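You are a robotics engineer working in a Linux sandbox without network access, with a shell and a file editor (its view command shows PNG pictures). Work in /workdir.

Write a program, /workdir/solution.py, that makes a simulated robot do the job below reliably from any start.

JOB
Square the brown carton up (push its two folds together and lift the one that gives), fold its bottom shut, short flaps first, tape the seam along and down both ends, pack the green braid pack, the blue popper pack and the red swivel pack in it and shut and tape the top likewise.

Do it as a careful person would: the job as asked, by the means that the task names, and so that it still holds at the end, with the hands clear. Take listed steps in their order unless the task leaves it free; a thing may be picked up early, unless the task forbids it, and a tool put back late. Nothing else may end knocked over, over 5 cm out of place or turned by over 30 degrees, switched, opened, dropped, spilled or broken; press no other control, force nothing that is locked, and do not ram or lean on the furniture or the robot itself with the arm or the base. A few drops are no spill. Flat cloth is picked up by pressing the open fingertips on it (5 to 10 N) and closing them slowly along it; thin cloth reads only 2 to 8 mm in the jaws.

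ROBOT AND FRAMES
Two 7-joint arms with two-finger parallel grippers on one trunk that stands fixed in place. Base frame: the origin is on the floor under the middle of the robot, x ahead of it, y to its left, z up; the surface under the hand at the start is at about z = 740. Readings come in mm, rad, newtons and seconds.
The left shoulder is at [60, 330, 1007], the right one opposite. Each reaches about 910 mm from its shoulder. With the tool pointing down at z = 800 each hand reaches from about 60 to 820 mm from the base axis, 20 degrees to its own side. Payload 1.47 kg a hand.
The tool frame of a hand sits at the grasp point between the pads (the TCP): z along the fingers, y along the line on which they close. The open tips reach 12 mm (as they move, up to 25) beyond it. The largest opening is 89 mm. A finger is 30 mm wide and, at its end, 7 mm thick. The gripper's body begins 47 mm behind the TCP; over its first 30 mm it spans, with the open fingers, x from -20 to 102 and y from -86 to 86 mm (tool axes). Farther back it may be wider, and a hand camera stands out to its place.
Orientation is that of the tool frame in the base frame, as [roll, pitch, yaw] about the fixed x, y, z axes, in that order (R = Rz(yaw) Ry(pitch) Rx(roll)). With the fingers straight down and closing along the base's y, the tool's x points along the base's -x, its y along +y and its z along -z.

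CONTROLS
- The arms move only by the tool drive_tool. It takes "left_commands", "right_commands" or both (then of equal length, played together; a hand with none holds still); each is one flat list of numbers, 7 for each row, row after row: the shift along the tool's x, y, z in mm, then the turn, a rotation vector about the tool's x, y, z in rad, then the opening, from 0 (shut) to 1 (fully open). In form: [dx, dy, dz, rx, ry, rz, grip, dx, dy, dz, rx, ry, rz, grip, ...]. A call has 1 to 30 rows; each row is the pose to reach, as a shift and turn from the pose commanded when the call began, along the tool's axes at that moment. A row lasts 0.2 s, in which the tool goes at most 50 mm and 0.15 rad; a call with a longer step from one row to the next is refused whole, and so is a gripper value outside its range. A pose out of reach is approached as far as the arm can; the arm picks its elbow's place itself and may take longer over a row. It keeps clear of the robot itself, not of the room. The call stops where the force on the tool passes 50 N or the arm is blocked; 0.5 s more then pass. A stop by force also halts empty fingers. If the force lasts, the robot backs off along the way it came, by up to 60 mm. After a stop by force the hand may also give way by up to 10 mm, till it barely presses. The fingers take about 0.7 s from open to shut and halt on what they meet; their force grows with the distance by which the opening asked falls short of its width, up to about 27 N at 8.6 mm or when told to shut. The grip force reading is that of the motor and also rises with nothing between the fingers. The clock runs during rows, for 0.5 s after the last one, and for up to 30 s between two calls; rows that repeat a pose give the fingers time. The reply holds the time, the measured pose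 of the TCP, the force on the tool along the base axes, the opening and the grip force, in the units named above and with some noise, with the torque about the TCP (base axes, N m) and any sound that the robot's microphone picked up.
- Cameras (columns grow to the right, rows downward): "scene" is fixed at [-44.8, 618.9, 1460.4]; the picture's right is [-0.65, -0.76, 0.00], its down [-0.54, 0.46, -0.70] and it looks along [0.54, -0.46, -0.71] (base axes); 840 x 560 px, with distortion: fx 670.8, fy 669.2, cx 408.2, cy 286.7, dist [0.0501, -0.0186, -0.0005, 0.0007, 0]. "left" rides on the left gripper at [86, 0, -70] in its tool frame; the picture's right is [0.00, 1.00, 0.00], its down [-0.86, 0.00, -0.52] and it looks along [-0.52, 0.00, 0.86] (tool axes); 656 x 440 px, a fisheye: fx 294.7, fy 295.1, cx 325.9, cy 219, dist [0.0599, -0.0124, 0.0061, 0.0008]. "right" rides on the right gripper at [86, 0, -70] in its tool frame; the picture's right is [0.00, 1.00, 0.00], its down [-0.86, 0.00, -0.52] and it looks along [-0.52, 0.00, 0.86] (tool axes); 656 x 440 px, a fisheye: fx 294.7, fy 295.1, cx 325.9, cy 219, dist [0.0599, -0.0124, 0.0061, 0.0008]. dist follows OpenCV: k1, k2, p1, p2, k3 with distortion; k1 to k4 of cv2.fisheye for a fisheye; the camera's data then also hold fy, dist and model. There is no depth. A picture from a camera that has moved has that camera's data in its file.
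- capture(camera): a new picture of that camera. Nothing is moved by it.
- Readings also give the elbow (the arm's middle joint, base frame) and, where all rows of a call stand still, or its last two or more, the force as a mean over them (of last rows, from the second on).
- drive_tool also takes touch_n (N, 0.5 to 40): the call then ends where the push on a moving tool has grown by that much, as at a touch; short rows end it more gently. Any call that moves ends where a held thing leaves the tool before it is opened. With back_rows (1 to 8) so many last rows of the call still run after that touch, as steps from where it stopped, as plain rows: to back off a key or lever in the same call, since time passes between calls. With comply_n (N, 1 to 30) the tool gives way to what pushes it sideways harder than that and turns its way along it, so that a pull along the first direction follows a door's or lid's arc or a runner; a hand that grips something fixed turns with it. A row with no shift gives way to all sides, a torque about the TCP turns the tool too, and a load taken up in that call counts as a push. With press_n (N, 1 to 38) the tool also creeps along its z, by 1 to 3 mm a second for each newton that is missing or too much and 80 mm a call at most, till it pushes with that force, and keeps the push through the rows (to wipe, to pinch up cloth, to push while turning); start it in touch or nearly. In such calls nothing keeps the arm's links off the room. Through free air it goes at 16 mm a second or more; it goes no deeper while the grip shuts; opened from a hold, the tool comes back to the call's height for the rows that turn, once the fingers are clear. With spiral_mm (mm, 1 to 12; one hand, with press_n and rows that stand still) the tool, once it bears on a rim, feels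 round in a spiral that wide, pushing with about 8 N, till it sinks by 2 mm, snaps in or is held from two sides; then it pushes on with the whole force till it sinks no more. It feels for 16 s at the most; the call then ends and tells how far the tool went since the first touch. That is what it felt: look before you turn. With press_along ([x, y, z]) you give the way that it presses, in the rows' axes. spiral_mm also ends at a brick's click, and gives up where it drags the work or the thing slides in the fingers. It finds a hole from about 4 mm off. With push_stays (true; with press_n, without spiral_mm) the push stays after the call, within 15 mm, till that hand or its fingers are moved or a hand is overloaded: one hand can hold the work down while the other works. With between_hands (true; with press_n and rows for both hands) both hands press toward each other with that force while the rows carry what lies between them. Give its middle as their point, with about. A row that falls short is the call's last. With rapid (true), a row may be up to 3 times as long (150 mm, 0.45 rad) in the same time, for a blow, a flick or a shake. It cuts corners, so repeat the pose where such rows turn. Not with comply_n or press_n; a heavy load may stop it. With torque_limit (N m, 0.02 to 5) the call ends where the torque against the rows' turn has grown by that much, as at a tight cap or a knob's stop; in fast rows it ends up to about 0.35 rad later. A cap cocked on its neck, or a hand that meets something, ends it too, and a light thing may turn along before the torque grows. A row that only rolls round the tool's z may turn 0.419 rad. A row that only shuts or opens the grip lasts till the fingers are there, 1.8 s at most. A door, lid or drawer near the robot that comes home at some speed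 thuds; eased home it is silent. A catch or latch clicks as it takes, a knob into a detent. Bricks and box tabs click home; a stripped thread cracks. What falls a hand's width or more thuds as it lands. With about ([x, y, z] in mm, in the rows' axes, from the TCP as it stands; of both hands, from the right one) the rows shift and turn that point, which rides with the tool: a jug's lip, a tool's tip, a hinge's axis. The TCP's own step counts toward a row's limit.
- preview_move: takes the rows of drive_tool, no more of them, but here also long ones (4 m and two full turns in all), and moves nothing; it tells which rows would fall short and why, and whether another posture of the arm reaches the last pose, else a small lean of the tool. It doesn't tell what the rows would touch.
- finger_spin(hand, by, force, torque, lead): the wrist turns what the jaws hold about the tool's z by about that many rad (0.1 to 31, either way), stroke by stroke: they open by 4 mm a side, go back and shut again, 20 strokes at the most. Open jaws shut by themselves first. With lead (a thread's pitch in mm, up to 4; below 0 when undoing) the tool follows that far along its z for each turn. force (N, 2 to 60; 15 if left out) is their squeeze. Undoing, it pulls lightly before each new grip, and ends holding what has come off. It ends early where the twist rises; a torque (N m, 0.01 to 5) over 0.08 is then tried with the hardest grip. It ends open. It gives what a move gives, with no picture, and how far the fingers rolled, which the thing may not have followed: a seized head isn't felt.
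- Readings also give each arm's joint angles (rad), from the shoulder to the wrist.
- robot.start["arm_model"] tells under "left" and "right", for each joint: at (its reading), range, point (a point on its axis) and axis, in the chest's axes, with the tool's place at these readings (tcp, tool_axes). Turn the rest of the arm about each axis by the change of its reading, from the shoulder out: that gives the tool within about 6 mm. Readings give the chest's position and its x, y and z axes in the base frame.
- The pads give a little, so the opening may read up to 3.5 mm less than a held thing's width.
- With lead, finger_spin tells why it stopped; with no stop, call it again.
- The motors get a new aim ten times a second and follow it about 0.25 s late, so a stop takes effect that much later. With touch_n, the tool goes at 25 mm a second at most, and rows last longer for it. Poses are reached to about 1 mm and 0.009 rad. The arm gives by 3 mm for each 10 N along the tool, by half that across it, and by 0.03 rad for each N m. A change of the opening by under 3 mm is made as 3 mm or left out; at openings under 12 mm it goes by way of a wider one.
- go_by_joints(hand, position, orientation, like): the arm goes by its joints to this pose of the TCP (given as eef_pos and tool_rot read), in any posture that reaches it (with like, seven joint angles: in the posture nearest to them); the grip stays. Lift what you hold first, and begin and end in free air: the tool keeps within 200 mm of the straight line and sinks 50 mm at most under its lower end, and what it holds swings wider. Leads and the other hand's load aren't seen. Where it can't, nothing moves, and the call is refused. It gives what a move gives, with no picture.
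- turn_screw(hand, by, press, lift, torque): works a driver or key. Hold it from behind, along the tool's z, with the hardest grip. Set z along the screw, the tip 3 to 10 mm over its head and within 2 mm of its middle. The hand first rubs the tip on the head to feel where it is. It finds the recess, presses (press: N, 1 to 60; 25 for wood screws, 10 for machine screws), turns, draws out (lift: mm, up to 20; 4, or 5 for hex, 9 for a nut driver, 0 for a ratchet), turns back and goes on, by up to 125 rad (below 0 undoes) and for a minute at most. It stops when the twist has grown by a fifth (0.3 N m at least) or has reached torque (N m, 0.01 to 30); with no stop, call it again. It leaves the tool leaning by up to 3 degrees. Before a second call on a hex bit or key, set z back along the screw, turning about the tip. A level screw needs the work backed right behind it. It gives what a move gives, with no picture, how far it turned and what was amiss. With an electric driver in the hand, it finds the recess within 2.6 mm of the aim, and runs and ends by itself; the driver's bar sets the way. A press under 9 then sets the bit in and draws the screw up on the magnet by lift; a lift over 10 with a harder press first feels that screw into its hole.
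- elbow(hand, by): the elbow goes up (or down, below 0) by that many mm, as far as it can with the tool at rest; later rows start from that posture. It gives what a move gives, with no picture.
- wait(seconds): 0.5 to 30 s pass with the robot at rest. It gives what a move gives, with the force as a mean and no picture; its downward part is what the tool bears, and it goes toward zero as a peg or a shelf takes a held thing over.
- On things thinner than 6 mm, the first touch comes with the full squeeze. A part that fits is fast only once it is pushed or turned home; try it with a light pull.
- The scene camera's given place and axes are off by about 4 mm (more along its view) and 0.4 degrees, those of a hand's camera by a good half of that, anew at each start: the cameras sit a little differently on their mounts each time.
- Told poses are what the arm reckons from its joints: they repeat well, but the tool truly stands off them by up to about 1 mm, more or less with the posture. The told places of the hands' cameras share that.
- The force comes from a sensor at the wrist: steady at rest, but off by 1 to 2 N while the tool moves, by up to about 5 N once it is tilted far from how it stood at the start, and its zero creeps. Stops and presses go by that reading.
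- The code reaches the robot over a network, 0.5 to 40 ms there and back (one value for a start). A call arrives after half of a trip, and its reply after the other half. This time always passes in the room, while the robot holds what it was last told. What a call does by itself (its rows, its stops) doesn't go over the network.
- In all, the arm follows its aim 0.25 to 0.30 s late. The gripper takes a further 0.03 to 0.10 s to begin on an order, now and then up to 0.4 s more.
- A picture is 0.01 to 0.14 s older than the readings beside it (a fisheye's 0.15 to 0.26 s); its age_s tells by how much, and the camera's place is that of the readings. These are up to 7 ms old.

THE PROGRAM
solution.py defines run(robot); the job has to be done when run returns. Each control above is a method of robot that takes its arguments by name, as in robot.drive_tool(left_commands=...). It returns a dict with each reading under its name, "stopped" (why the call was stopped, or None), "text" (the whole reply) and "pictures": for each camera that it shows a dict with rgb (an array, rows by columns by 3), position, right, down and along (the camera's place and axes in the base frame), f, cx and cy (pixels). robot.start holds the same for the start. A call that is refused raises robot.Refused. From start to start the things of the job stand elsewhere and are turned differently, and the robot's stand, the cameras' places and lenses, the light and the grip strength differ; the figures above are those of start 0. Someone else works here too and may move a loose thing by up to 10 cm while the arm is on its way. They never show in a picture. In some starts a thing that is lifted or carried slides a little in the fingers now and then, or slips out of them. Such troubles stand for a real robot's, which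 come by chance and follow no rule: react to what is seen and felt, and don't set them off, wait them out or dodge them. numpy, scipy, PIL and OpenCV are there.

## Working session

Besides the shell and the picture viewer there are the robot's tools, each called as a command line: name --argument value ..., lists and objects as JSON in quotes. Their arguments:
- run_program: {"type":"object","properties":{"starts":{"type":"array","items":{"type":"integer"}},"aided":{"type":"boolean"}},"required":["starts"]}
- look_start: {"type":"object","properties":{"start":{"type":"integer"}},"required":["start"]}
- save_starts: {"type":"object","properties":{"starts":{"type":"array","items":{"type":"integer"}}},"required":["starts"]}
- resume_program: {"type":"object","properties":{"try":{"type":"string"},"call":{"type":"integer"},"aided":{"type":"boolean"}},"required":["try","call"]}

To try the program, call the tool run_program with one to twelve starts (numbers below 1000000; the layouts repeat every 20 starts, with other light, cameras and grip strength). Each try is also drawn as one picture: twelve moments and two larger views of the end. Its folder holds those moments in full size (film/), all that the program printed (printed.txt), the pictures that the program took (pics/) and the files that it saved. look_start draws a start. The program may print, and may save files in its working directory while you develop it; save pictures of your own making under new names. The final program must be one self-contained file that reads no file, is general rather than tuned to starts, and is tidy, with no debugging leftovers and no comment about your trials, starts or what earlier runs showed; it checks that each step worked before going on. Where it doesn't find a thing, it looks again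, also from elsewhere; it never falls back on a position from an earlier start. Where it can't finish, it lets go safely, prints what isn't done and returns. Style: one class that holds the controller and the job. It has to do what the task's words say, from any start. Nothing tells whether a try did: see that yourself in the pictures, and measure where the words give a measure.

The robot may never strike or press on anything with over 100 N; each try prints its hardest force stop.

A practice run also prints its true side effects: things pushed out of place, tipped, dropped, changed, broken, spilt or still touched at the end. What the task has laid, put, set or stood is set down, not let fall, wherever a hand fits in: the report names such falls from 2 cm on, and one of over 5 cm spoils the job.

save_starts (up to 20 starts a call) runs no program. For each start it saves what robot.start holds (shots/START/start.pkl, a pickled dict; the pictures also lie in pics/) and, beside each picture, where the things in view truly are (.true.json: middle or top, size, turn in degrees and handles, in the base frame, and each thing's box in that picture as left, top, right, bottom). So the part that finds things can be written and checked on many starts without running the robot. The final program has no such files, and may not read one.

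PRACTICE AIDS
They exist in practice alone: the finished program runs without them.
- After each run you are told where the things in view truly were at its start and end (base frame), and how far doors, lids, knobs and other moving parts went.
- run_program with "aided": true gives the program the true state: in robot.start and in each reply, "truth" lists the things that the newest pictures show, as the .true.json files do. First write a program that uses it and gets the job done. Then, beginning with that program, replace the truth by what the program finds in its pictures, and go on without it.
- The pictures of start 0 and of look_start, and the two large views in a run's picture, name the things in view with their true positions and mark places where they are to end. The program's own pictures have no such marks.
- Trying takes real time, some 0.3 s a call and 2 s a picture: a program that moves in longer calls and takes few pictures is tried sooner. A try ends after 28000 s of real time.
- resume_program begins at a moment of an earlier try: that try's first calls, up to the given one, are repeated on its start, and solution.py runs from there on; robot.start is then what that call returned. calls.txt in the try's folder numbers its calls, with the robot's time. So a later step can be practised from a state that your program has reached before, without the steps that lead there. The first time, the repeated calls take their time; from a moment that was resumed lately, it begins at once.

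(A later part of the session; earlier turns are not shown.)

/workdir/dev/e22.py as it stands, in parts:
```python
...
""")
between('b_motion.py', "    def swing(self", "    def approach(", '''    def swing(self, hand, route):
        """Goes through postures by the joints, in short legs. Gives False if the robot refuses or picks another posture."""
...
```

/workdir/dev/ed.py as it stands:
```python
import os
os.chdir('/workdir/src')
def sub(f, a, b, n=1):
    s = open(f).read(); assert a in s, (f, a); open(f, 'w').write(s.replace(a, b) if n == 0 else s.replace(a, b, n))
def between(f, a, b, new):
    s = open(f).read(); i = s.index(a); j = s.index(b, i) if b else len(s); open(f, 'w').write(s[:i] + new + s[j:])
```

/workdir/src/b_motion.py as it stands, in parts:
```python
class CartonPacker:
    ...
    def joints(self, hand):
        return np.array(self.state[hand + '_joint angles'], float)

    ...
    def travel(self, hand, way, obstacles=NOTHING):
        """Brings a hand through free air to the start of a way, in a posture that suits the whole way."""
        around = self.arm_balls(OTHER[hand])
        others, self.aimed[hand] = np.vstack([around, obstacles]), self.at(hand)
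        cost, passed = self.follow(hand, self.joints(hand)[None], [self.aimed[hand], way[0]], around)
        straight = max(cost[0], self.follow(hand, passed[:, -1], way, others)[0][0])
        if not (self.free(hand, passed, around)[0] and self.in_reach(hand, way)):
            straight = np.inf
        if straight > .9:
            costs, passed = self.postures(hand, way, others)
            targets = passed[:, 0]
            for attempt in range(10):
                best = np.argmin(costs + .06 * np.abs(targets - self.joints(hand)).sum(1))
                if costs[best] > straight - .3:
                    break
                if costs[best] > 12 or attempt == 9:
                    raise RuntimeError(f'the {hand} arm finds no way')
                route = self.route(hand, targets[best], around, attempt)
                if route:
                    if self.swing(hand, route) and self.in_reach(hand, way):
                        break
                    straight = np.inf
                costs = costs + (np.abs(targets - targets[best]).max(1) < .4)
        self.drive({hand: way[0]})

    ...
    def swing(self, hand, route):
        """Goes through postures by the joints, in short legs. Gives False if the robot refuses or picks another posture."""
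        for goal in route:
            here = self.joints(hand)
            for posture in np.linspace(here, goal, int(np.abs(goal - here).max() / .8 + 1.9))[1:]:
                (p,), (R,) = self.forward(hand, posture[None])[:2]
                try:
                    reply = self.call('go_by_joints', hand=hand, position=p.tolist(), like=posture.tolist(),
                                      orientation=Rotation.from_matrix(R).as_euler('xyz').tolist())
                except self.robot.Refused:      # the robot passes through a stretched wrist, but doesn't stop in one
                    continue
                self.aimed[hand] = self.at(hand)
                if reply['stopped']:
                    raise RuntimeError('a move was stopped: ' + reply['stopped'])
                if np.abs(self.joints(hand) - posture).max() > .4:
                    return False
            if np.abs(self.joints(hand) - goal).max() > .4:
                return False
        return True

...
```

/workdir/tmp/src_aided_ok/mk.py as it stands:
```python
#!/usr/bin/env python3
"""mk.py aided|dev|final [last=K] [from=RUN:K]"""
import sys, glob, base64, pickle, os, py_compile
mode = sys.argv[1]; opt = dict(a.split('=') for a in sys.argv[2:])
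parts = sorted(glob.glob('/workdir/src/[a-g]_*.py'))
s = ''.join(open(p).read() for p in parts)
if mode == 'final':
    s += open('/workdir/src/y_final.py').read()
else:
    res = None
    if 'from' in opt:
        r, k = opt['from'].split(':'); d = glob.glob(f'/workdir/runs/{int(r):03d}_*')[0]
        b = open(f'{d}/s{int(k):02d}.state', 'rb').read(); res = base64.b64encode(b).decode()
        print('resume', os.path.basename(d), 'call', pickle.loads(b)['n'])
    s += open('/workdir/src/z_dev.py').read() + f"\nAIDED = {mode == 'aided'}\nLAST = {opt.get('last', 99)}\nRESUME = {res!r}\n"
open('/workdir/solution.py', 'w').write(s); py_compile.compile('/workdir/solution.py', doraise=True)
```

```bash
cd /workdir; for r in 49 50; do dev/sm $r 'SWINGFAIL|NOROUTE' | awk '/####/{if(n)print name, n; name=$2; n=0; next}{n++}END{print name,n}'; done; grep -E "route|SWINGFAIL|NOROUTE|^==|FAILED" runs/049_start19/log.txt | sed -n '/taping the bottom/,/standing/p' | cut -c1-120 | head -70
```

```text
049_start0 2
049_start14 1
049_start16 2
049_start19 9
049_start9 6
050_start21 6
050_start22 1
050_start24 3
050_start25 2
050_start27 1
050_start28 1
050_start30 5
050_start31 1
050_start32 1
== 3 taping the bottom call 163
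   route right 0 4 [83, -52, -50, 140, 13, 35, -60] [-10, -32, 30, 141, 61, 47, 66] 0.0s
   route right 0 4 [1, -57, 43, 154, 51, 40, 124] [14, -59, 28, 154, 70, 32, -54] 0.0s
   route left 0 4 [35, -18, -58, 114, 43, 97, -110] [46, -61, -90, 145, -80, 25, 11] 0.0s
   route left 0 4 [40, -62, -67, 139, -55, 41, 1] [80, -20, -90, 88, 33, 76, 148] 0.0s
   route right 0 4 [19, -56, 32, 160, 82, 23, -62] [-21, 31, 66, 92, 0, 73, 93] 0.0s
   route left 0 4 [78, -17, -91, 88, 36, 77, 146] [-24, -43, 27, 122, 50, 64, 147] 0.0s
   route left 0 6 [-28, 8, -1, 87, 57, 90, 135] [-36, -22, -1, 142, 54, 34, -79] 0.0s
== 4 standing it upright call 306
```

```bash
cd /workdir; for r in 049_start19 049_start9 050_start21 050_start30; do echo $r; grep -B3 -E "SWINGFAIL" runs/$r/log.txt | grep -E "route|SWINGFAIL" | cut -c1-110 | head -22; done; grep -h REFUSED runs/050*/log.txt | sort | uniq -c | sort -rn | head -4
```

```text
049_start19
   route left 0 5 [-82, 3, 32, 112, -136, -47, 101] [-77, 3, 53, 99, 52, 79, 129] 0.2s
   SWINGFAIL left [-75, 5, 38, 113, -100, -28, 105]
   route left 1 4 [-75, 5, 38, 113, -100, -28, 105] [-54, 2, 29, 99, 53, 80, 129] 0.0s
   SWINGFAIL left [-75, 5, 38, 113, -100, -28, 105]
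   route left 2 4 [-75, 5, 38, 113, -100, -28, 105] [-18, 2, -8, 99, 55, 81, 128] 0.0s
   SWINGFAIL left [-75, 5, 38, 113, -100, -28, 105]
   route left 3 4 [-75, 5, 38, 113, -100, -28, 105] [7, 2, -34, 99, 56, 82, 128] 0.0s
   SWINGFAIL left [-75, 5, 38, 113, -100, -28, 105]
   route left 4 4 [-75, 5, 38, 113, -100, -28, 105] [34, 4, -63, 99, 58, 84, 127] 0.0s
   SWINGFAIL left [-75, 5, 38, 113, -100, -28, 105]
   route left 5 5 [-75, 5, 38, 113, -100, -28, 105] [77, -31, -83, 102, 22, 63, 147] 0.0s
   SWINGFAIL left [-75, 5, 38, 113, -100, -28, 105]
   route left 6 5 [-75, 5, 38, 113, -100, -28, 105] [50, 23, -93, 97, 74, 100, 121] 0.0s
   SWINGFAIL left [-75, 5, 38, 113, -100, -28, 105]
   route left 7 7 [-75, 5, 38, 113, -100, -28, 105] [42, 48, -108, 97, 97, 124, 119] 0.1s
   SWINGFAIL left [-75, 5, 38, 113, -100, -28, 105]
   route left 8 4 [-75, 5, 38, 113, -100, -28, 105] [-77, 3, 53, 99, 52, 79, 129] 0.0s
   SWINGFAIL left [-75, 5, 38, 113, -100, -28, 105]
049_start9
   route left 0 6 [-46, -6, 9, 120, -136, -40, 111] [-35, -2, 12, 104, 56, 77, 129] 0.0s
   SWINGFAIL left [-42, -5, 9, 117, -105, -21, 114]
   route left 1 4 [-42, -5, 9, 117, -105, -21, 114] [-61, -3, 38, 104, 57, 78, 128] 0.0s
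   SWINGFAIL left [-42, -5, 9, 117, -105, -21, 114]
   route left 2 4 [-42, -5, 9, 117, -105, -21, 114] [6, -3, -28, 105, 55, 76, 130] 0.0s
   SWINGFAIL left [-42, -5, 9, 117, -105, -21, 114]
   route left 3 4 [-42, -5, 9, 117, -105, -21, 114] [33, -4, -53, 105, 53, 74, 131] 0.0s
   SWINGFAIL left [-42, -5, 9, 117, -105, -21, 114]
   route left 4 5 [-42, -5, 9, 117, -105, -21, 114] [-104, -10, 75, 104, 64, 85, 125] 0.0s
   SWINGFAIL left [-42, -5, 9, 117, -105, -21, 114]
   route left 5 3 [-42, -5, 9, 117, -105, -21, 114] [70, -26, -76, 107, 29, 60, 145] 0.0s
   SWINGFAIL left [-42, -5, 9, 117, -105, -21, 114]
050_start21
   route left 0 2 [-47, -3, 13, 118, -135, -41, 109] [-41, -2, 19, 104, 57, 77, 128] 0.0s
   SWINGFAIL left [-44, -3, 13, 115, -96, -20, 110]
   route left 1 2 [-44, -3, 13, 115, -96, -20, 110] [-16, -2, -6, 104, 56, 76, 129] 0.0s
   SWINGFAIL left [-44, -3, 13, 115, -96, -20, 110]
   route left 2 2 [-44, -3, 13, 115, -96, -20, 110] [-75, -3, 51, 104, 58, 78, 128] 0.0s
   SWINGFAIL left [-44, -3, 13, 115, -96, -20, 110]
   route left 3 2 [-44, -3, 13, 115, -96, -20, 110] [29, -3, -50, 105, 54, 75, 130] 0.0s
   SWINGFAIL left [-44, -3, 13, 115, -96, -20, 110]
   SWINGFAIL left [-44, -3, 13, 115, -96, -20, 110]
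   route left 5 2 [-44, -3, 13, 115, -96, -20, 110] [-104, -8, 76, 104, 64, 83, 126] 0.0s
   SWINGFAIL left [-44, -3, 13, 115, -96, -20, 110]
050_start30
   route left 0 2 [30, -13, -45, 102, 47, 72, 142] [90, -21, -36, 93, 154, -56, 31] 0.0s
   SWINGFAIL left [48, -16, -41, 99, 83, 30, 105]
   route left 0 2 [-86, -2, 45, 117, -132, -47, 99] [-71, -13, 42, 114, 69, 80, 122] 0.0s
   SWINGFAIL left [-80, -5, 45, 118, -98, -28, 101]
   route left 1 2 [-80, -5, 45, 118, -98, -28, 101] [-48, -10, 22, 114, 65, 76, 124] 0.0s
   SWINGFAIL left [-80, -5, 45, 118, -98, -28, 101]
   SWINGFAIL left [-80, -5, 45, 118, -98, -28, 101]
   SWINGFAIL left [-80, -5, 45, 118, -98, -28, 101]
     47    REFUSED go_by_joints it found no way there; nothing moved
```

```bash
cd /workdir/dev; cat > e27.py <<'EOF'
from ed import *
sub('b_motion.py', """                    straight = np.inf
                costs = costs + (np.abs(targets - targets[best]).max(1) < .4)
""", """                    straight = np.inf
                    costs = costs + (targets[:, 5] * self.joints(hand)[5] < 0)      # the robot may refuse to flip the wrist
                costs = costs + (np.abs(targets - targets[best]).max(1) < .4)
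""")
sub('b_motion.py', """                except self.robot.Refused:      # the robot passes through a stretched wrist, but doesn't stop in one
""", """                except self.robot.Refused:      # it may still take the next posture
""")
EOF
python3 e27.py; cd ../src; ./mk.py dev fails=7; free -m | head -2
```

```text
               total        used        free      shared  buff/cache   available
Mem:            3984         360        3192          13         664        3624
```

run_program --starts '[23,27,29,31,33,34,35,36,37,38]' --aided true

```text
start 23: the program ran to its end; ended at 1414 s after 886 calls; force stops 0; side effects: none; picture: runs/052_start23/film.png
truly, at the start (base frame, mm): brown carton middle [447.0, 178.0, 742.0], turned -91.0 degrees; green braid pack middle [384.0, -213.0, 769.0], turned 87.0 degrees; brown carton inside top [403.0, 179.0, 828.0], turned -91.0 degrees; blue popper pack middle [473.0, -218.0, 770.0], turned 87.0 degrees; red swivel pack middle [563.0, -223.0, 767.0], turned 87.0 degrees; brown carton left wall middle [448.0, 213.0, 749.0], turned to 2.0 degrees (shut 90.0, open 0.0); brown carton left bottom flap middle [358.0, 215.0, 749.0], turned to 0.0 degrees (shut 90.0, open 0.0); brown carton front bottom flap middle [354.0, 180.0, 742.0], turned to 0.0 degrees (shut 90.0, open 0.0); brown carton left top flap middle [538.0, 210.0, 749.0], turned to 0.0 degrees (shut 90.0, open 0.0); brown carton front top flap middle [541.0, 175.0, 742.0], turned to 0.0 degrees (shut 90.0, open 0.0); order board middle [473.0, -218.0, 747.0], turned 87.0 degrees; brown carton back wall middle [443.0, 8.0, 752.0], turned to 178.0 degrees (shut 90.0, open 0.0); brown carton back bottom flap middle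 [349.0, 10.0, 752.0], turned to 0.0 degrees (shut 90.0, open 0.0); carton leaflet middle [688.0, 110.0, 873.0], turned -88.0 degrees; brown carton back top flap middle [537.0, 5.0, 752.0], turned to 0.0 degrees (shut 90.0, open 0.0); red tape gun middle [442.0, 426.0, 769.0], turned 8.0 degrees
truly, at the end (base frame, mm): brown carton middle [370.0, 150.0, 876.0], turned -121.0 degrees; green braid pack middle [384.0, -213.0, 769.0], turned 87.0 degrees; brown carton inside top [445.0, 105.0, 921.0], turned -121.0 degrees; blue popper pack middle [473.0, -218.0, 770.0], turned 87.0 degrees; red swivel pack middle [563.0, -223.0, 767.0], turned 87.0 degrees; brown carton right bottom flap middle [404.0, 38.0, 923.0], turned to 90.0 degrees (shut 90.0, open 0.0); brown carton left bottom flap middle [485.0, 172.0, 923.0], turned to 90.0 degrees (shut 90.0, open 0.0); brown carton right wall middle [382.0, 0.0, 876.0], turned to 90.0 degrees (shut 90.0, open 0.0); brown carton front bottom flap middle [407.0, 127.0, 927.0], turned to 89.8 degrees (shut 90.0, open 0.0); brown carton left wall middle [508.0, 209.0, 876.0], turned to 90.0 degrees (shut 90.0, open 0.0); brown carton back bottom flap middle [482.0, 82.0, 927.0], turned to 90.3 degrees (shut 90.0, open 0.0); brown carton right top flap middle [382.0, 0.0, 787.0], turned to -0.0 degrees (shut 90.0, open 0.0); brown carton back wall middle [519.0, 60.0, 876.0], turned to 90.0 degrees (shut 90.0, open 0.0); brown carton left top flap middle [508.0, 209.0, 787.0], turned to -0.0 degrees (shut 90.0, open 0.0); brown carton front top flap middle [370.0, 149.0, 783.0], turned to 0.1 degrees (shut 90.0, open 0.0); red tape gun middle [559.0, 467.0, 769.0], turned 5.0 degrees
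truly, parts that move: brown carton left wall turns from 90 (shut) to 0 (open) degrees: 2 at the start, 2 to 134.4 on the way, 90 at the end; brown carton left bottom flap turns from 90 (shut) to 0 (open) degrees: 0 at the start, 0 to 123.2 on the way, 90 at the end; brown carton front bottom flap turns from 90 (shut) to 0 (open) degrees: 0 at the start, -2.5 to 90.3 on the way, 89.8 at the end; brown carton left top flap turns from 90 (shut) to 0 (open) degrees: 0 at the start, 0 to 0 on the way, -0 at the end; brown carton front top flap turns from 90 (shut) to 0 (open) degrees: 0 at the start, -0.4 to 5.2 on the way, 0.1 at the end; brown carton back wall turns from 90 (shut) to 0 (open) degrees: 178 at the start, 45.6 to 178 on the way, 90 at the end; brown carton back bottom flap turns from 90 (shut) to 0 (open) degrees: 0 at the start, 0 to 90.3 on the way, 90.3 at the end; brown carton back top flap turns from 90 (shut) to 0 (open) degrees: 0 at the start, 0 to 2.9 on the way, 1.5 at the end
FAILED taping the bottom call 203 a move was stopped: out of reach
FAILED taping the bottom call 385 the tape does not reach along the seam and down both ends
FAILED taping the bottom call 509 the tape does not reach along the seam and down both ends
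FAILED taping the bottom call 632 the tape does not reach along the seam and down both ends
FAILED taping the bottom call 754 the tape does not reach along the seam and down both ends
FAILED taping the bottom call 873 the tape does not reach along the seam and down both ends
GAVE UP taping the bottom

start 27: the program ran to its end; ended at 1302 s after 756 calls; force stops 0; side effects: none; picture: runs/052_start27/film.png
truly, at the start (base frame, mm): brown carton middle [431.0, 239.0, 742.0], turned -91.0 degrees; green braid pack middle [631.0, -211.0, 769.0], turned -106.0 degrees; brown carton inside top [386.0, 240.0, 828.0], turned -91.0 degrees; blue popper pack middle [545.0, -187.0, 770.0], turned -106.0 degrees; red swivel pack middle [458.0, -162.0, 767.0], turned -106.0 degrees; order board middle [545.0, -187.0, 747.0], turned -106.0 degrees; brown carton back wall middle [429.0, 69.0, 752.0], turned to 178.0 degrees (shut 90.0, open 0.0); brown carton back top flap middle [522.0, 68.0, 752.0], turned to 0.0 degrees (shut 90.0, open 0.0); brown carton right bottom flap middle [338.0, 35.0, 745.0], turned to -0.0 degrees (shut 90.0, open 0.0); brown carton back bottom flap middle [335.0, 70.0, 752.0], turned to 0.0 degrees (shut 90.0, open 0.0); brown carton left wall middle [432.0, 274.0, 749.0], turned to 2.0 degrees (shut 90.0, open 0.0); brown carton left bottom flap middle [342.0, 275.0, 749.0], turned to 0.0 degrees (shut 90.0, open 0.0); brown carton front bottom flap middle [337.0, 240.0, 742.0], turned to 0.0 degrees (shut 90.0, open 0.0); brown carton left top flap middle [521.0, 273.0, 749.0], turned to 0.0 degrees (shut 90.0, open 0.0); brown carton front top flap middle [525.0, 238.0, 742.0], turned to 0.0 degrees (shut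 90.0, open 0.0); red tape gun middle [464.0, 526.0, 769.0], turned 17.0 degrees
truly, at the end (base frame, mm): brown carton middle [499.0, 60.0, 792.0], turned -120.0 degrees; red tape gun middle [464.0, 526.0, 769.0], turned 17.0 degrees; brown carton right top flap middle [385.0, 35.0, 839.0], turned to 90.0 degrees (shut 90.0, open 0.0); brown carton right wall middle [363.0, -3.0, 792.0], turned to 89.9 degrees (shut 90.0, open 0.0); brown carton back top flap middle [386.0, 125.0, 843.0], turned to 90.2 degrees (shut 90.0, open 0.0); brown carton front top flap middle [462.0, 81.0, 843.0], turned to 90.3 degrees (shut 90.0, open 0.0); brown carton back wall middle [348.0, 146.0, 792.0], turned to 90.1 degrees (shut 90.0, open 0.0); brown carton left wall middle [484.0, 209.0, 792.0], turned to 89.9 degrees (shut 90.0, open 0.0); brown carton left top flap middle [463.0, 171.0, 839.0], turned to 90.0 degrees (shut 90.0, open 0.0); order board middle [545.0, -187.0, 747.0], turned -106.0 degrees; carton leaflet middle [762.0, 218.0, 873.0], turned -93.0 degrees
truly, parts that move: brown carton back wall turns from 90 (shut) to 0 (open) degrees: 178 at the start, 45 to 178 on the way, 90.1 at the end; brown carton back top flap turns from 90 (shut) to 0 (open) degrees: 0 at the start, -2.3 to 90.3 on the way, 90.2 at the end; brown carton right bottom flap turns from 90 (shut) to 0 (open) degrees: -0 at the start, -0 to 122.6 on the way, 89.7 at the end; brown carton back bottom flap turns from 90 (shut) to 0 (open) degrees: 0 at the start, 0 to 90.3 on the way, 90 at the end; brown carton left wall turns from 90 (shut) to 0 (open) degrees: 2 at the start, 2 to 135 on the way, 89.9 at the end; brown carton left bottom flap turns from 90 (shut) to 0 (open) degrees: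 0 at the start, 0 to 122.4 on the way, 89.7 at the end; brown carton front bottom flap turns from 90 (shut) to 0 (open) degrees: 0 at the start, -2.5 to 90.3 on the way, 90 at the end; brown carton left top flap turns from 90 (shut) to 0 (open) degrees: 0 at the start, 0 to 123.5 on the way, 90 at the end
done

start 29: the program ran to its end; ended at 1256 s after 759 calls; force stops 0; side effects: none; picture: runs/052_start29/film.png
truly, at the start (base frame, mm): brown carton middle [499.0, 184.0, 742.0], turned -102.0 degrees; green braid pack middle [645.0, -353.0, 769.0], turned -128.0 degrees; brown carton inside top [456.0, 193.0, 828.0], turned -102.0 degrees; blue popper pack middle [574.0, -298.0, 770.0], turned -128.0 degrees; red swivel pack middle [503.0, -243.0, 767.0], turned -128.0 degrees; brown carton left bottom flap middle [419.0, 237.0, 749.0], turned to 0.0 degrees (shut 90.0, open 0.0); brown carton front bottom flap middle [408.0, 204.0, 742.0], turned to 0.0 degrees (shut 90.0, open 0.0); brown carton left wall middle [507.0, 219.0, 749.0], turned to 2.0 degrees (shut 90.0, open 0.0); order board middle [574.0, -298.0, 747.0], turned -128.0 degrees; brown carton back bottom flap middle [372.0, 37.0, 752.0], turned to 0.0 degrees (shut 90.0, open 0.0); brown carton back wall middle [464.0, 18.0, 752.0], turned to 178.0 degrees (shut 90.0, open 0.0); brown carton left top flap middle [595.0, 200.0, 749.0], turned to 0.0 degrees (shut 90.0, open 0.0); brown carton front top flap middle [591.0, 165.0, 742.0], turned to 0.0 degrees (shut 90.0, open 0.0); brown carton right bottom flap middle [369.0, 2.0, 745.0], turned to -0.0 degrees (shut 90.0, open 0.0); brown carton right wall middle [457.0, -17.0, 745.0], turned to 2.0 degrees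 (shut 90.0, open 0.0); brown carton right top flap middle [545.0, -35.0, 745.0], turned to -0.0 degrees (shut 90.0, open 0.0)
truly, at the end (base frame, mm): brown carton middle [525.0, 58.0, 792.0], turned -120.0 degrees; red tape gun middle [520.0, 472.0, 769.0], turned -3.0 degrees; brown carton right top flap middle [411.0, 33.0, 839.0], turned to 90.0 degrees (shut 90.0, open 0.0); brown carton right wall middle [389.0, -5.0, 792.0], turned to 89.9 degrees (shut 90.0, open 0.0); brown carton back top flap middle [412.0, 123.0, 843.0], turned to 90.2 degrees (shut 90.0, open 0.0); brown carton front top flap middle [488.0, 79.0, 843.0], turned to 90.3 degrees (shut 90.0, open 0.0); brown carton left wall middle [511.0, 207.0, 792.0], turned to 89.9 degrees (shut 90.0, open 0.0); brown carton left top flap middle [489.0, 169.0, 839.0], turned to 90.0 degrees (shut 90.0, open 0.0); brown carton back wall middle [375.0, 144.0, 792.0], turned to 90.1 degrees (shut 90.0, open 0.0); brown carton back bottom flap middle [412.0, 123.0, 742.0], turned to 90.0 degrees (shut 90.0, open 0.0); order board middle [574.0, -298.0, 747.0], turned -128.0 degrees
truly, parts that move: brown carton left bottom flap turns from 90 (shut) to 0 (open) degrees: 0 at the start, 0 to 122.8 on the way, 89.7 at the end; brown carton front bottom flap turns from 90 (shut) to 0 (open) degrees: 0 at the start, -2.3 to 90.3 on the way, 90 at the end; brown carton left wall turns from 90 (shut) to 0 (open) degrees: 2 at the start, 2 to 134.6 on the way, 89.9 at the end; brown carton back bottom flap turns from 90 (shut) to 0 (open) degrees: 0 at the start, 0 to 90.3 on the way, 90 at the end; brown carton back wall turns from 90 (shut) to 0 (open) degrees: 178 at the start, 45.4 to 178 on the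 way, 90.1 at the end; brown carton left top flap turns from 90 (shut) to 0 (open) degrees: 0 at the start, 0 to 121.7 on the way, 90 at the end; brown carton front top flap turns from 90 (shut) to 0 (open) degrees: 0 at the start, -1.4 to 90.3 on the way, 90.3 at the end; brown carton right bottom flap turns from 90 (shut) to 0 (open) degrees: -0 at the start, -0 to 123.6 on the way, 89.7 at the end
done

start 31: the program ran to its end; ended at 1220 s after 712 calls; force stops 0; side effects: none; picture: runs/052_start31/film.png
truly, at the start (base frame, mm): brown carton middle [570.0, 332.0, 742.0], turned -86.0 degrees; green braid pack middle [615.0, -22.0, 769.0], turned -8.0 degrees; brown carton inside top [526.0, 329.0, 828.0], turned -86.0 degrees; blue popper pack middle [602.0, -111.0, 770.0], turned -8.0 degrees; red swivel pack middle [589.0, -200.0, 767.0], turned -8.0 degrees; order board middle [602.0, -111.0, 747.0], turned -8.0 degrees; brown carton right bottom flap middle [496.0, 121.0, 745.0], turned to -0.0 degrees (shut 90.0, open 0.0); brown carton back bottom flap middle [489.0, 156.0, 752.0], turned to 0.0 degrees (shut 90.0, open 0.0); brown carton back wall middle [583.0, 163.0, 752.0], turned to 178.0 degrees (shut 90.0, open 0.0); brown carton left bottom flap middle [478.0, 360.0, 749.0], turned to 0.0 degrees (shut 90.0, open 0.0); brown carton front bottom flap middle [477.0, 325.0, 742.0], turned to 0.0 degrees (shut 90.0, open 0.0); brown carton left wall middle [568.0, 367.0, 749.0], turned to 2.0 degrees (shut 90.0, open 0.0); brown carton back top flap middle [676.0, 170.0, 752.0], turned to 0.0 degrees (shut 90.0, open 0.0); red tape gun middle [579.0, 575.0, 769.0], turned 0.0 degrees; brown carton left top flap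 middle [657.0, 374.0, 749.0], turned to 0.0 degrees (shut 90.0, open 0.0); brown carton front top flap middle [664.0, 339.0, 742.0], turned to 0.0 degrees (shut 90.0, open 0.0)
truly, at the end (base frame, mm): brown carton middle [575.0, 170.0, 792.0], turned -120.0 degrees; brown carton right top flap middle [460.0, 144.0, 839.0], turned to 90.0 degrees (shut 90.0, open 0.0); brown carton left top flap middle [538.0, 281.0, 839.0], turned to 90.0 degrees (shut 90.0, open 0.0); brown carton right wall middle [438.0, 107.0, 792.0], turned to 89.8 degrees (shut 90.0, open 0.0); brown carton back top flap middle [461.0, 234.0, 843.0], turned to 90.2 degrees (shut 90.0, open 0.0); brown carton left wall middle [559.0, 319.0, 792.0], turned to 89.8 degrees (shut 90.0, open 0.0); brown carton front top flap middle [537.0, 191.0, 843.0], turned to 90.3 degrees (shut 90.0, open 0.0); brown carton back wall middle [424.0, 256.0, 792.0], turned to 90.2 degrees (shut 90.0, open 0.0); red tape gun middle [582.0, 575.0, 769.0], turned -2.0 degrees; brown carton back bottom flap middle [461.0, 234.0, 742.0], turned to 90.0 degrees (shut 90.0, open 0.0); order board middle [602.0, -111.0, 747.0], turned -8.0 degrees; carton leaflet middle [859.0, 245.0, 873.0], turned -83.0 degrees
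truly, parts that move: brown carton right bottom flap turns from 90 (shut) to 0 (open) degrees: -0 at the start, -0 to 120.4 on the way, 89.7 at the end; brown carton back bottom flap turns from 90 (shut) to 0 (open) degrees: 0 at the start, 0 to 90.3 on the way, 90 at the end; brown carton back wall turns from 90 (shut) to 0 (open) degrees: 178 at the start, 45.1 to 178 on the way, 90.2 at the end; brown carton left bottom flap turns from 90 (shut) to 0 (open) degrees: 0 at the start, 0 to 124 on the way, 89.7 at the end; brown carton front bottom flap turns from 90 (shut) to 0 (open) degrees: 0 at the start, -2.3 to 90.3 on the way, 90 at the end; brown carton left wall turns from 90 (shut) to 0 (open) degrees: 2 at the start, 2 to 134.9 on the way, 89.8 at the end; brown carton back top flap turns from 90 (shut) to 0 (open) degrees: 0 at the start, -1.8 to 90.3 on the way, 90.2 at the end; brown carton left top flap turns from 90 (shut) to 0 (open) degrees: 0 at the start, 0 to 121.4 on the way, 90 at the end
done

start 33: the program ran to its end; ended at 1279 s after 761 calls; force stops 0; side effects: none; picture: runs/052_start33/film.png
truly, at the start (base frame, mm): brown carton middle [477.0, 196.0, 742.0], turned -84.0 degrees; green braid pack middle [387.0, -321.0, 769.0], turned 115.0 degrees; brown carton inside top [433.0, 191.0, 828.0], turned -84.0 degrees; blue popper pack middle [468.0, -283.0, 770.0], turned 115.0 degrees; red swivel pack middle [550.0, -245.0, 767.0], turned 115.0 degrees; brown carton left top flap middle [563.0, 241.0, 749.0], turned to 0.0 degrees (shut 90.0, open 0.0); brown carton left wall middle [473.0, 231.0, 749.0], turned to 2.0 degrees (shut 90.0, open 0.0); brown carton front top flap middle [570.0, 206.0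, 742.0], turned to 0.0 degrees (shut 90.0, open 0.0); order board middle [468.0, -283.0, 747.0], turned 115.0 degrees; brown carton right bottom flap middle [409.0, -17.0, 745.0], turned to -0.0 degrees (shut 90.0, open 0.0); red tape gun middle [506.0, 479.0, 769.0], turned 34.0 degrees; brown carton back bottom flap middle [402.0, 17.0, 752.0], turned to 0.0 degrees (shut 90.0, open 0.0); brown carton back wall middle [495.0, 27.0, 752.0], turned to 178.0 degrees (shut 90.0, open 0.0); brown carton left bottom flap middle [384.0, 221.0, 749.0], turned to 0.0 degrees (shut 90.0, open 0.0); brown carton front bottom flap middle [384.0, 186.0, 742.0], turned to 0.0 degrees (shut 90.0, open 0.0); brown carton back top flap middle [588.0, 37.0, 752.0], turned to 0.0 degrees (shut 90.0, open 0.0)
truly, at the end (base frame, mm): brown carton middle [526.0, 56.0, 792.0], turned -120.0 degrees; red tape gun middle [508.0, 478.0, 769.0], turned 34.0 degrees; brown carton right top flap middle [411.0, 32.0, 839.0], turned to 90.0 degrees (shut 90.0, open 0.0); brown carton right wall middle [389.0, -5.0, 792.0], turned to 90.0 degrees (shut 90.0, open 0.0); brown carton left wall middle [512.0, 205.0, 792.0], turned to 90.0 degrees (shut 90.0, open 0.0); brown carton back top flap middle [413.0, 122.0, 843.0], turned to 90.2 degrees (shut 90.0, open 0.0); brown carton front top flap middle [489.0, 78.0, 843.0], turned to 90.3 degrees (shut 90.0, open 0.0); brown carton left top flap middle [491.0, 168.0, 839.0], turned to 90.0 degrees (shut 90.0, open 0.0); brown carton back wall middle [376.0, 144.0, 792.0], turned to 90.0 degrees (shut 90.0, open 0.0); order board middle [468.0, -283.0, 747.0], turned 115.0 degrees
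truly, parts that move: brown carton left top flap turns from 90 (shut) to 0 (open) degrees: 0 at the start, 0 to 121.6 on the way, 90 at the end; brown carton left wall turns from 90 (shut) to 0 (open) degrees: 2 at the start, 2 to 134.6 on the way, 90 at the end; brown carton front top flap turns from 90 (shut) to 0 (open) degrees: 0 at the start, -1.5 to 90.3 on the way, 90.3 at the end; brown carton right bottom flap turns from 90 (shut) to 0 (open) degrees: -0 at the start, -0 to 122.2 on the way, 89.7 at the end; brown carton back bottom flap turns from 90 (shut) to 0 (open) degrees: 0 at the start, 0 to 90.3 on the way, 90 at the end; brown carton back wall turns from 90 (shut) to 0 (open) degrees: 178 at the start, 45.4 to 178 on the way, 90 at the end; brown carton left bottom flap turns from 90 (shut) to 0 (open) degrees: 0 at the start, 0 to 122.1 on the way, 89.7 at the end; brown carton front bottom flap turns from 90 (shut) to 0 (open) degrees: 0 at the start, -2.3 to 90.3 on the way, 90 at the end
moved blue 11
moved red 76
moved red 9
done

start 34: the program ran to its end; ended at 1183 s after 690 calls; force stops 0; side effects: none; picture: runs/052_start34/film.png
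truly, at the start (base frame, mm): brown carton middle [615.0, 285.0, 742.0], turned -90.0 degrees; green braid pack middle [609.0, -109.0, 769.0], turned -8.0 degrees; brown carton inside top [570.0, 285.0, 828.0], turned -90.0 degrees; blue popper pack middle [597.0, -198.0, 770.0], turned -8.0 degrees; red swivel pack middle [585.0, -287.0, 767.0], turned -8.0 degrees; order board middle [597.0, -198.0, 747.0], turned -8.0 degrees; brown carton left bottom flap middle [525.0, 320.0, 749.0], turned to 0.0 degrees (shut 90.0, open 0.0); brown carton front bottom flap middle [521.0, 285.0, 742.0], turned to 0.0 degrees (shut 90.0, open 0.0); brown carton right bottom flap middle [525.0, 80.0, 745.0], turned to -0.0 degrees (shut 90.0, open 0.0); brown carton back bottom flap middle [521.0, 115.0, 752.0], turned to 0.0 degrees (shut 90.0, open 0.0); brown carton right wall middle [615.0, 80.0, 745.0], turned to 2.0 degrees (shut 90.0, open 0.0); brown carton left wall middle [615.0, 320.0, 749.0], turned to 2.0 degrees (shut 90.0, open 0.0); brown carton back wall middle [615.0, 115.0, 752.0], turned to 178.0 degrees (shut 90.0, open 0.0)
truly, at the end (base frame, mm): brown carton middle [624.0, 77.0, 792.0], turned -120.0 degrees; brown carton right top flap middle [509.0, 52.0, 839.0], turned to 90.0 degrees (shut 90.0, open 0.0); brown carton left top flap middle [588.0, 189.0, 839.0], turned to 90.0 degrees (shut 90.0, open 0.0); brown carton right wall middle [488.0, 15.0, 792.0], turned to 89.9 degrees (shut 90.0, open 0.0); brown carton back top flap middle [511.0, 142.0, 843.0], turned to 90.1 degrees (shut 90.0, open 0.0); brown carton left wall middle [609.0, 226.0, 792.0], turned to 89.9 degrees (shut 90.0, open 0.0); brown carton front top flap middle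 [586.0, 99.0, 843.0], turned to 90.3 degrees (shut 90.0, open 0.0); brown carton back wall middle [473.0, 164.0, 792.0], turned to 90.1 degrees (shut 90.0, open 0.0); order board middle [597.0, -198.0, 747.0], turned -8.0 degrees; red tape gun middle [626.0, 549.0, 769.0], turned 8.0 degrees; carton leaflet middle [905.0, 200.0, 873.0], turned -90.0 degrees
truly, parts that move: brown carton left bottom flap turns from 90 (shut) to 0 (open) degrees: 0 at the start, 0 to 121.3 on the way, 89.7 at the end; brown carton front bottom flap turns from 90 (shut) to 0 (open) degrees: 0 at the start, -2.3 to 90.3 on the way, 90 at the end; brown carton right bottom flap turns from 90 (shut) to 0 (open) degrees: -0 at the start, -0 to 120.9 on the way, 89.7 at the end; brown carton back bottom flap turns from 90 (shut) to 0 (open) degrees: 0 at the start, 0 to 90.3 on the way, 90 at the end; brown carton right wall turns from 90 (shut) to 0 (open) degrees: 2 at the start, 2 to 91.2 on the way, 89.9 at the end; brown carton left wall turns from 90 (shut) to 0 (open) degrees: 2 at the start, 2 to 134.9 on the way, 89.9 at the end; brown carton back wall turns from 90 (shut) to 0 (open) degrees: 178 at the start, 45.1 to 178 on the way, 90.1 at the end; brown carton back top flap turns from 90 (shut) to 0 (open) degrees: 0 at the start, -2 to 90.3 on the way, 90.1 at the end
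done

start 35: the program ran to its end; ended at 1450 s after 870 calls; force stops 0; side effects: none; picture: runs/052_start35/film.png
truly, at the start (base frame, mm): brown carton middle [486.0, 145.0, 742.0], turned -90.0 degrees; green braid pack middle [510.0, -227.0, 769.0], turned 8.0 degrees; brown carton inside top [442.0, 145.0, 828.0], turned -90.0 degrees; blue popper pack middle [522.0, -316.0, 770.0], turned 8.0 degrees; red swivel pack middle [534.0, -405.0, 767.0], turned 8.0 degrees; brown carton left wall middle [486.0, 181.0, 749.0], turned to 2.0 degrees (shut 90.0, open 0.0); brown carton left bottom flap middle [396.0, 181.0, 749.0], turned to 0.0 degrees (shut 90.0, open 0.0); brown carton front bottom flap middle [393.0, 146.0, 742.0], turned to 0.0 degrees (shut 90.0, open 0.0); brown carton left top flap middle [576.0, 181.0, 749.0], turned to 0.0 degrees (shut 90.0, open 0.0); brown carton front top flap middle [580.0, 145.0, 742.0], turned to 0.0 degrees (shut 90.0, open 0.0); brown carton back wall middle [486.0, -24.0, 752.0], turned to 178.0 degrees (shut 90.0, open 0.0); brown carton back bottom flap middle [393.0, -24.0, 752.0], turned to 0.0 degrees (shut 90.0, open 0.0); brown carton right bottom flap middle [396.0, -60.0, 745.0], turned to -0.0 degrees (shut 90.0, open 0.0); brown carton back top flap middle [580.0, -24.0, 752.0], turned to 0.0 degrees (shut 90.0, open 0.0); order board middle [522.0, -316.0, 747.0], turned 8.0 degrees; red tape gun middle [524.0, 395.0, 769.0], turned 17.0 degrees
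truly, at the end (base frame, mm): brown carton middle [525.0, 41.0, 792.0], turned -120.0 degrees; brown carton left top flap middle [490.0, 152.0, 839.0], turned to 90.0 degrees (shut 90.0, open 0.0); brown carton right top flap middle [411.0, 16.0, 839.0], turned to 90.0 degrees (shut 90.0, open 0.0)
truly, parts that move: brown carton left wall turns from 90 (shut) to 0 (open) degrees: 2 at the start, 2 to 134.6 on the way, 89.7 at the end; brown carton left bottom flap turns from 90 (shut) to 0 (open) degrees: 0 at the start, 0 to 124.2 on the way, 89.7 at the end; brown carton front bottom flap turns from 90 (shut) to 0 (open) degrees: 0 at the start, -1.8 to 90.3 on the way, 90 at the end; brown carton left top flap turns from 90 (shut) to 0 (open) degrees: 0 at the start, 0 to 123.7 on the way, 90 at the end; brown carton front top flap turns from 90 (shut) to 0 (open) degrees: 0 at the start, -1.5 to 90.4 on the way, 90.3 at the end; brown carton back wall turns from 90 (shut) to 0 (open) degrees: 178 at the start, 45.4 to 178 on the way, 90.3 at the end; brown carton back bottom flap turns from 90 (shut) to 0 (open) degrees: 0 at the start, 0 to 90.3 on the way, 90 at the end; brown carton right bottom flap turns from 90 (shut) to 0 (open) degrees: -0 at the start, -0 to 122.7 on the way, 89.7 at the end
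FAILED taping the bottom call 296 a move was stopped: stopped (left hand): the held thing left the tool; the commanded pose 
FAILED packing the blue pack call 486 a move was stopped: stopped in row 6 (right hand): the held thing left the tool; the comma
FAILED taping the top call 760 a move was stopped: stopped (left hand): the held thing left the tool; the commanded pose 
FAILED taping the top call 788 the left arm finds no way
FAILED taping the top call 807 the left arm finds no way
FAILED taping the top call 828 the left arm finds no way
FAILED taping the top call 847 the left arm finds no way
FAILED taping the top call 866 the left arm finds no way
STOPPED

start 36: the program ran to its end; ended at 1228 s after 724 calls; force stops 0; side effects: none; picture: runs/052_start36/film.png
truly, at the start (base frame, mm): brown carton middle [529.0, 252.0, 742.0], turned -89.0 degrees; green braid pack middle [508.0, -306.0, 769.0], turned 141.0 degrees; brown carton inside top [484.0, 251.0, 828.0], turned -89.0 degrees; blue popper pack middle [564.0, -236.0, 770.0], turned 141.0 degrees; red swivel pack middle [620.0, -166.0, 767.0], turned 141.0 degrees; order board middle [564.0, -236.0, 747.0], turned 141.0 degrees; brown carton left bottom flap middle [439.0, 286.0, 749.0], turned to 0.0 degrees (shut 90.0, open 0.0); brown carton front bottom flap middle [435.0, 251.0, 742.0], turned to 0.0 degrees (shut 90.0, open 0.0); brown carton right top flap middle [621.0, 47.0, 745.0], turned to -0.0 degrees (shut 90.0, open 0.0); brown carton right wall middle [531.0, 46.0, 745.0], turned to 2.0 degrees (shut 90.0, open 0.0); brown carton left wall middle [529.0, 287.0, 749.0], turned to 2.0 degrees (shut 90.0, open 0.0); brown carton back top flap middle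 [624.0, 83.0, 752.0], turned to 0.0 degrees (shut 90.0, open 0.0); brown carton back bottom flap middle [437.0, 81.0, 752.0], turned to 0.0 degrees (shut 90.0, open 0.0); brown carton back wall middle [530.0, 82.0, 752.0], turned to 178.0 degrees (shut 90.0, open 0.0); brown carton right bottom flap middle [441.0, 46.0, 745.0], turned to -0.0 degrees (shut 90.0, open 0.0); brown carton left top flap middle [619.0, 288.0, 749.0], turned to 0.0 degrees (shut 90.0, open 0.0)
truly, at the end (base frame, mm): brown carton middle [573.0, 58.0, 792.0], turned -120.0 degrees; brown carton right top flap middle [458.0, 34.0, 839.0], turned to 90.0 degrees (shut 90.0, open 0.0); brown carton left top flap middle [538.0, 169.0, 839.0], turned to 90.0 degrees (shut 90.0, open 0.0); brown carton right wall middle [436.0, -4.0, 792.0], turned to 89.8 degrees (shut 90.0, open 0.0); brown carton back top flap middle [460.0, 123.0, 843.0], turned to 90.2 degrees (shut 90.0, open 0.0); brown carton left wall middle [559.0, 207.0, 792.0], turned to 89.8 degrees (shut 90.0, open 0.0); brown carton back wall middle [423.0, 145.0, 792.0], turned to 90.2 degrees (shut 90.0, open 0.0); brown carton front top flap middle [536.0, 80.0, 843.0], turned to 90.3 degrees (shut 90.0, open 0.0); red tape gun middle [575.0, 498.0, 769.0], turned 8.0 degrees; order board middle [564.0, -236.0, 747.0], turned 141.0 degrees; carton leaflet middle [855.0, 150.0, 873.0], turned -90.0 degrees
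truly, parts that move: brown carton left bottom flap turns from 90 (shut) to 0 (open) degrees: 0 at the start, 0 to 121.8 on the way, 89.7 at the end; brown carton front bottom flap turns from 90 (shut) to 0 (open) degrees: 0 at the start, -2.9 to 90.3 on the way, 90 at the end; brown carton right top flap turns from 90 (shut) to 0 (open) degrees: -0 at the start, -0 to 121.5 on the way, 90 at the end; brown carton right wall turns from 90 (shut) to 0 (open) degrees: 2 at the start, 2 to 91.3 on the way, 89.8 at the end; brown carton left wall turns from 90 (shut) to 0 (open) degrees: 2 at the start, 2 to 135 on the way, 89.8 at the end; brown carton back top flap turns from 90 (shut) to 0 (open) degrees: 0 at the start, -2.4 to 90.3 on the way, 90.2 at the end; brown carton back bottom flap turns from 90 (shut) to 0 (open) degrees: 0 at the start, 0 to 90.3 on the way, 90 at the end; brown carton back wall turns from 90 (shut) to 0 (open) degrees: 178 at the start, 45 to 178 on the way, 90.2 at the end
done

start 37: the program ran to its end; ended at 1273 s after 760 calls; force stops 0; side effects: none; picture: runs/052_start37/film.png
truly, at the start (base frame, mm): brown carton middle [460.0, 193.0, 742.0], turned -82.0 degrees; green braid pack middle [383.0, -242.0, 769.0], turned 54.0 degrees; brown carton inside top [416.0, 188.0, 828.0], turned -82.0 degrees; blue popper pack middle [456.0, -295.0, 770.0], turned 54.0 degrees; red swivel pack middle [529.0, -347.0, 767.0], turned 54.0 degrees; brown carton left wall middle [455.0, 228.0, 749.0], turned to 2.0 degrees (shut 90.0, open 0.0); brown carton left bottom flap middle [366.0, 216.0, 749.0], turned to 0.0 degrees (shut 90.0, open 0.0); brown carton front bottom flap middle [367.0, 181.0,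 742.0], turned to 0.0 degrees (shut 90.0, open 0.0); brown carton left top flap middle [544.0, 240.0, 749.0], turned to 0.0 degrees (shut 90.0, open 0.0); brown carton front top flap middle [553.0, 206.0, 742.0], turned to 0.0 degrees (shut 90.0, open 0.0); brown carton back wall middle [482.0, 25.0, 752.0], turned to 178.0 degrees (shut 90.0, open 0.0); brown carton back bottom flap middle [389.0, 13.0, 752.0], turned to 0.0 degrees (shut 90.0, open 0.0); brown carton back top flap middle [575.0, 38.0, 752.0], turned to 0.0 degrees (shut 90.0, open 0.0); order board middle [456.0, -295.0, 747.0], turned 54.0 degrees; red tape gun middle [460.0, 447.0, 769.0], turned 7.0 degrees; carton leaflet middle [757.0, 60.0, 873.0], turned -90.0 degrees
truly, at the end (base frame, mm): brown carton middle [527.0, 58.0, 792.0], turned -120.0 degrees; red tape gun middle [460.0, 447.0, 769.0], turned 7.0 degrees; brown carton right top flap middle [412.0, 33.0, 839.0], turned to 90.0 degrees (shut 90.0, open 0.0); brown carton right wall middle [390.0, -4.0, 792.0], turned to 89.9 degrees (shut 90.0, open 0.0); brown carton back top flap middle [414.0, 123.0, 843.0], turned to 90.2 degrees (shut 90.0, open 0.0); brown carton left wall middle [512.0, 207.0, 792.0], turned to 89.9 degrees (shut 90.0, open 0.0); brown carton front top flap middle [489.0, 79.0, 843.0], turned to 90.3 degrees (shut 90.0, open 0.0); brown carton left top flap middle [491.0, 169.0, 839.0], turned to 90.0 degrees (shut 90.0, open 0.0); brown carton back wall middle [376.0, 144.0, 792.0], turned to 90.1 degrees (shut 90.0, open 0.0); brown carton back bottom flap middle [414.0, 123.0, 742.0], turned to 90.0 degrees (shut 90.0, open 0.0); order board middle [456.0, -295.0, 747.0], turned 54.0 degrees
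truly, parts that move: brown carton left wall turns from 90 (shut) to 0 (open) degrees: 2 at the start, 2 to 134.4 on the way, 89.9 at the end; brown carton left bottom flap turns from 90 (shut) to 0 (open) degrees: 0 at the start, 0 to 123.2 on the way, 89.7 at the end; brown carton front bottom flap turns from 90 (shut) to 0 (open) degrees: 0 at the start, -1.5 to 90.3 on the way, 90 at the end; brown carton left top flap turns from 90 (shut) to 0 (open) degrees: 0 at the start, 0 to 122 on the way, 90 at the end; brown carton front top flap turns from 90 (shut) to 0 (open) degrees: 0 at the start, -1.4 to 90.3 on the way, 90.3 at the end; brown carton back wall turns from 90 (shut) to 0 (open) degrees: 178 at the start, 45.6 to 178 on the way, 90.1 at the end; brown carton back bottom flap turns from 90 (shut) to 0 (open) degrees: 0 at the start, 0 to 90.3 on the way, 90 at the end; brown carton back top flap turns from 90 (shut) to 0 (open) degrees: 0 at the start, -0.9 to 90.3 on the way, 90.2 at the end
done

start 38: the program ran to its end; ended at 1277 s after 752 calls; force stops 0; side effects: none; picture: runs/052_start38/film.png
truly, at the start (base frame, mm): brown carton middle [415.0, 285.0, 742.0], turned -90.0 degrees; green braid pack middle [534.0, -171.0, 769.0], turned -105.0 degrees; brown carton inside top [370.0, 285.0, 828.0], turned -90.0 degrees; blue popper pack middle [447.0, -148.0, 770.0], turned -105.0 degrees; red swivel pack middle [360.0, -125.0, 767.0], turned -105.0 degrees; red tape gun middle [425.0, 550.0, 769.0], turned 10.0 degrees; brown carton left top flap middle [505.0, 320.0, 749.0], turned to 0.0 degrees (shut 90.0, open 0.0); brown carton back top flap middle [509.0, 115.0, 752.0], turned to 0.0 degrees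 (shut 90.0, open 0.0); brown carton left wall middle [415.0, 320.0, 749.0], turned to 2.0 degrees (shut 90.0, open 0.0); order board middle [447.0, -148.0, 747.0], turned -105.0 degrees; brown carton front top flap middle [509.0, 285.0, 742.0], turned to 0.0 degrees (shut 90.0, open 0.0); brown carton back wall middle [415.0, 115.0, 752.0], turned to 178.0 degrees (shut 90.0, open 0.0); carton leaflet middle [705.0, 200.0, 873.0], turned -90.0 degrees; brown carton left bottom flap middle [325.0, 320.0, 749.0], turned to 0.0 degrees (shut 90.0, open 0.0); brown carton front bottom flap middle [321.0, 285.0, 742.0], turned to 0.0 degrees (shut 90.0, open 0.0); brown carton right bottom flap middle [325.0, 80.0, 745.0], turned to -0.0 degrees (shut 90.0, open 0.0)
truly, at the end (base frame, mm): brown carton middle [481.0, 98.0, 792.0], turned -120.0 degrees; red tape gun middle [426.0, 549.0, 769.0], turned 9.0 degrees; brown carton right top flap middle [367.0, 73.0, 839.0], turned to 90.0 degrees (shut 90.0, open 0.0); brown carton right wall middle [345.0, 36.0, 792.0], turned to 89.9 degrees (shut 90.0, open 0.0); brown carton back top flap middle [368.0, 163.0, 843.0], turned to 90.1 degrees (shut 90.0, open 0.0); brown carton front top flap middle [444.0, 120.0, 843.0], turned to 90.3 degrees (shut 90.0, open 0.0); brown carton back wall middle [331.0, 185.0, 792.0], turned to 90.1 degrees (shut 90.0, open 0.0); brown carton left wall middle [467.0, 247.0, 792.0], turned to 89.9 degrees (shut 90.0, open 0.0); brown carton left top flap middle [445.0, 210.0, 839.0], turned to 90.0 degrees (shut 90.0, open 0.0); order board middle [447.0, -148.0, 747.0], turned -105.0 degrees
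truly, parts that move: brown carton left top flap turns from 90 (shut) to 0 (open) degrees: 0 at the start, 0 to 123.2 on the way, 90 at the end; brown carton back top flap turns from 90 (shut) to 0 (open) degrees: 0 at the start, -1.9 to 90.3 on the way, 90.1 at the end; brown carton left wall turns from 90 (shut) to 0 (open) degrees: 2 at the start, 2 to 134.4 on the way, 89.9 at the end; brown carton front top flap turns from 90 (shut) to 0 (open) degrees: 0 at the start, -1.5 to 90.3 on the way, 90.3 at the end; brown carton back wall turns from 90 (shut) to 0 (open) degrees: 178 at the start, 45.7 to 178 on the way, 90.1 at the end; brown carton left bottom flap turns from 90 (shut) to 0 (open) degrees: 0 at the start, 0 to 123.4 on the way, 89.7 at the end; brown carton front bottom flap turns from 90 (shut) to 0 (open) degrees: 0 at the start, -2.1 to 90.3 on the way, 90 at the end; brown carton right bottom flap turns from 90 (shut) to 0 (open) degrees: -0 at the start, -0 to 122 on the way, 89.7 at the end
done
```

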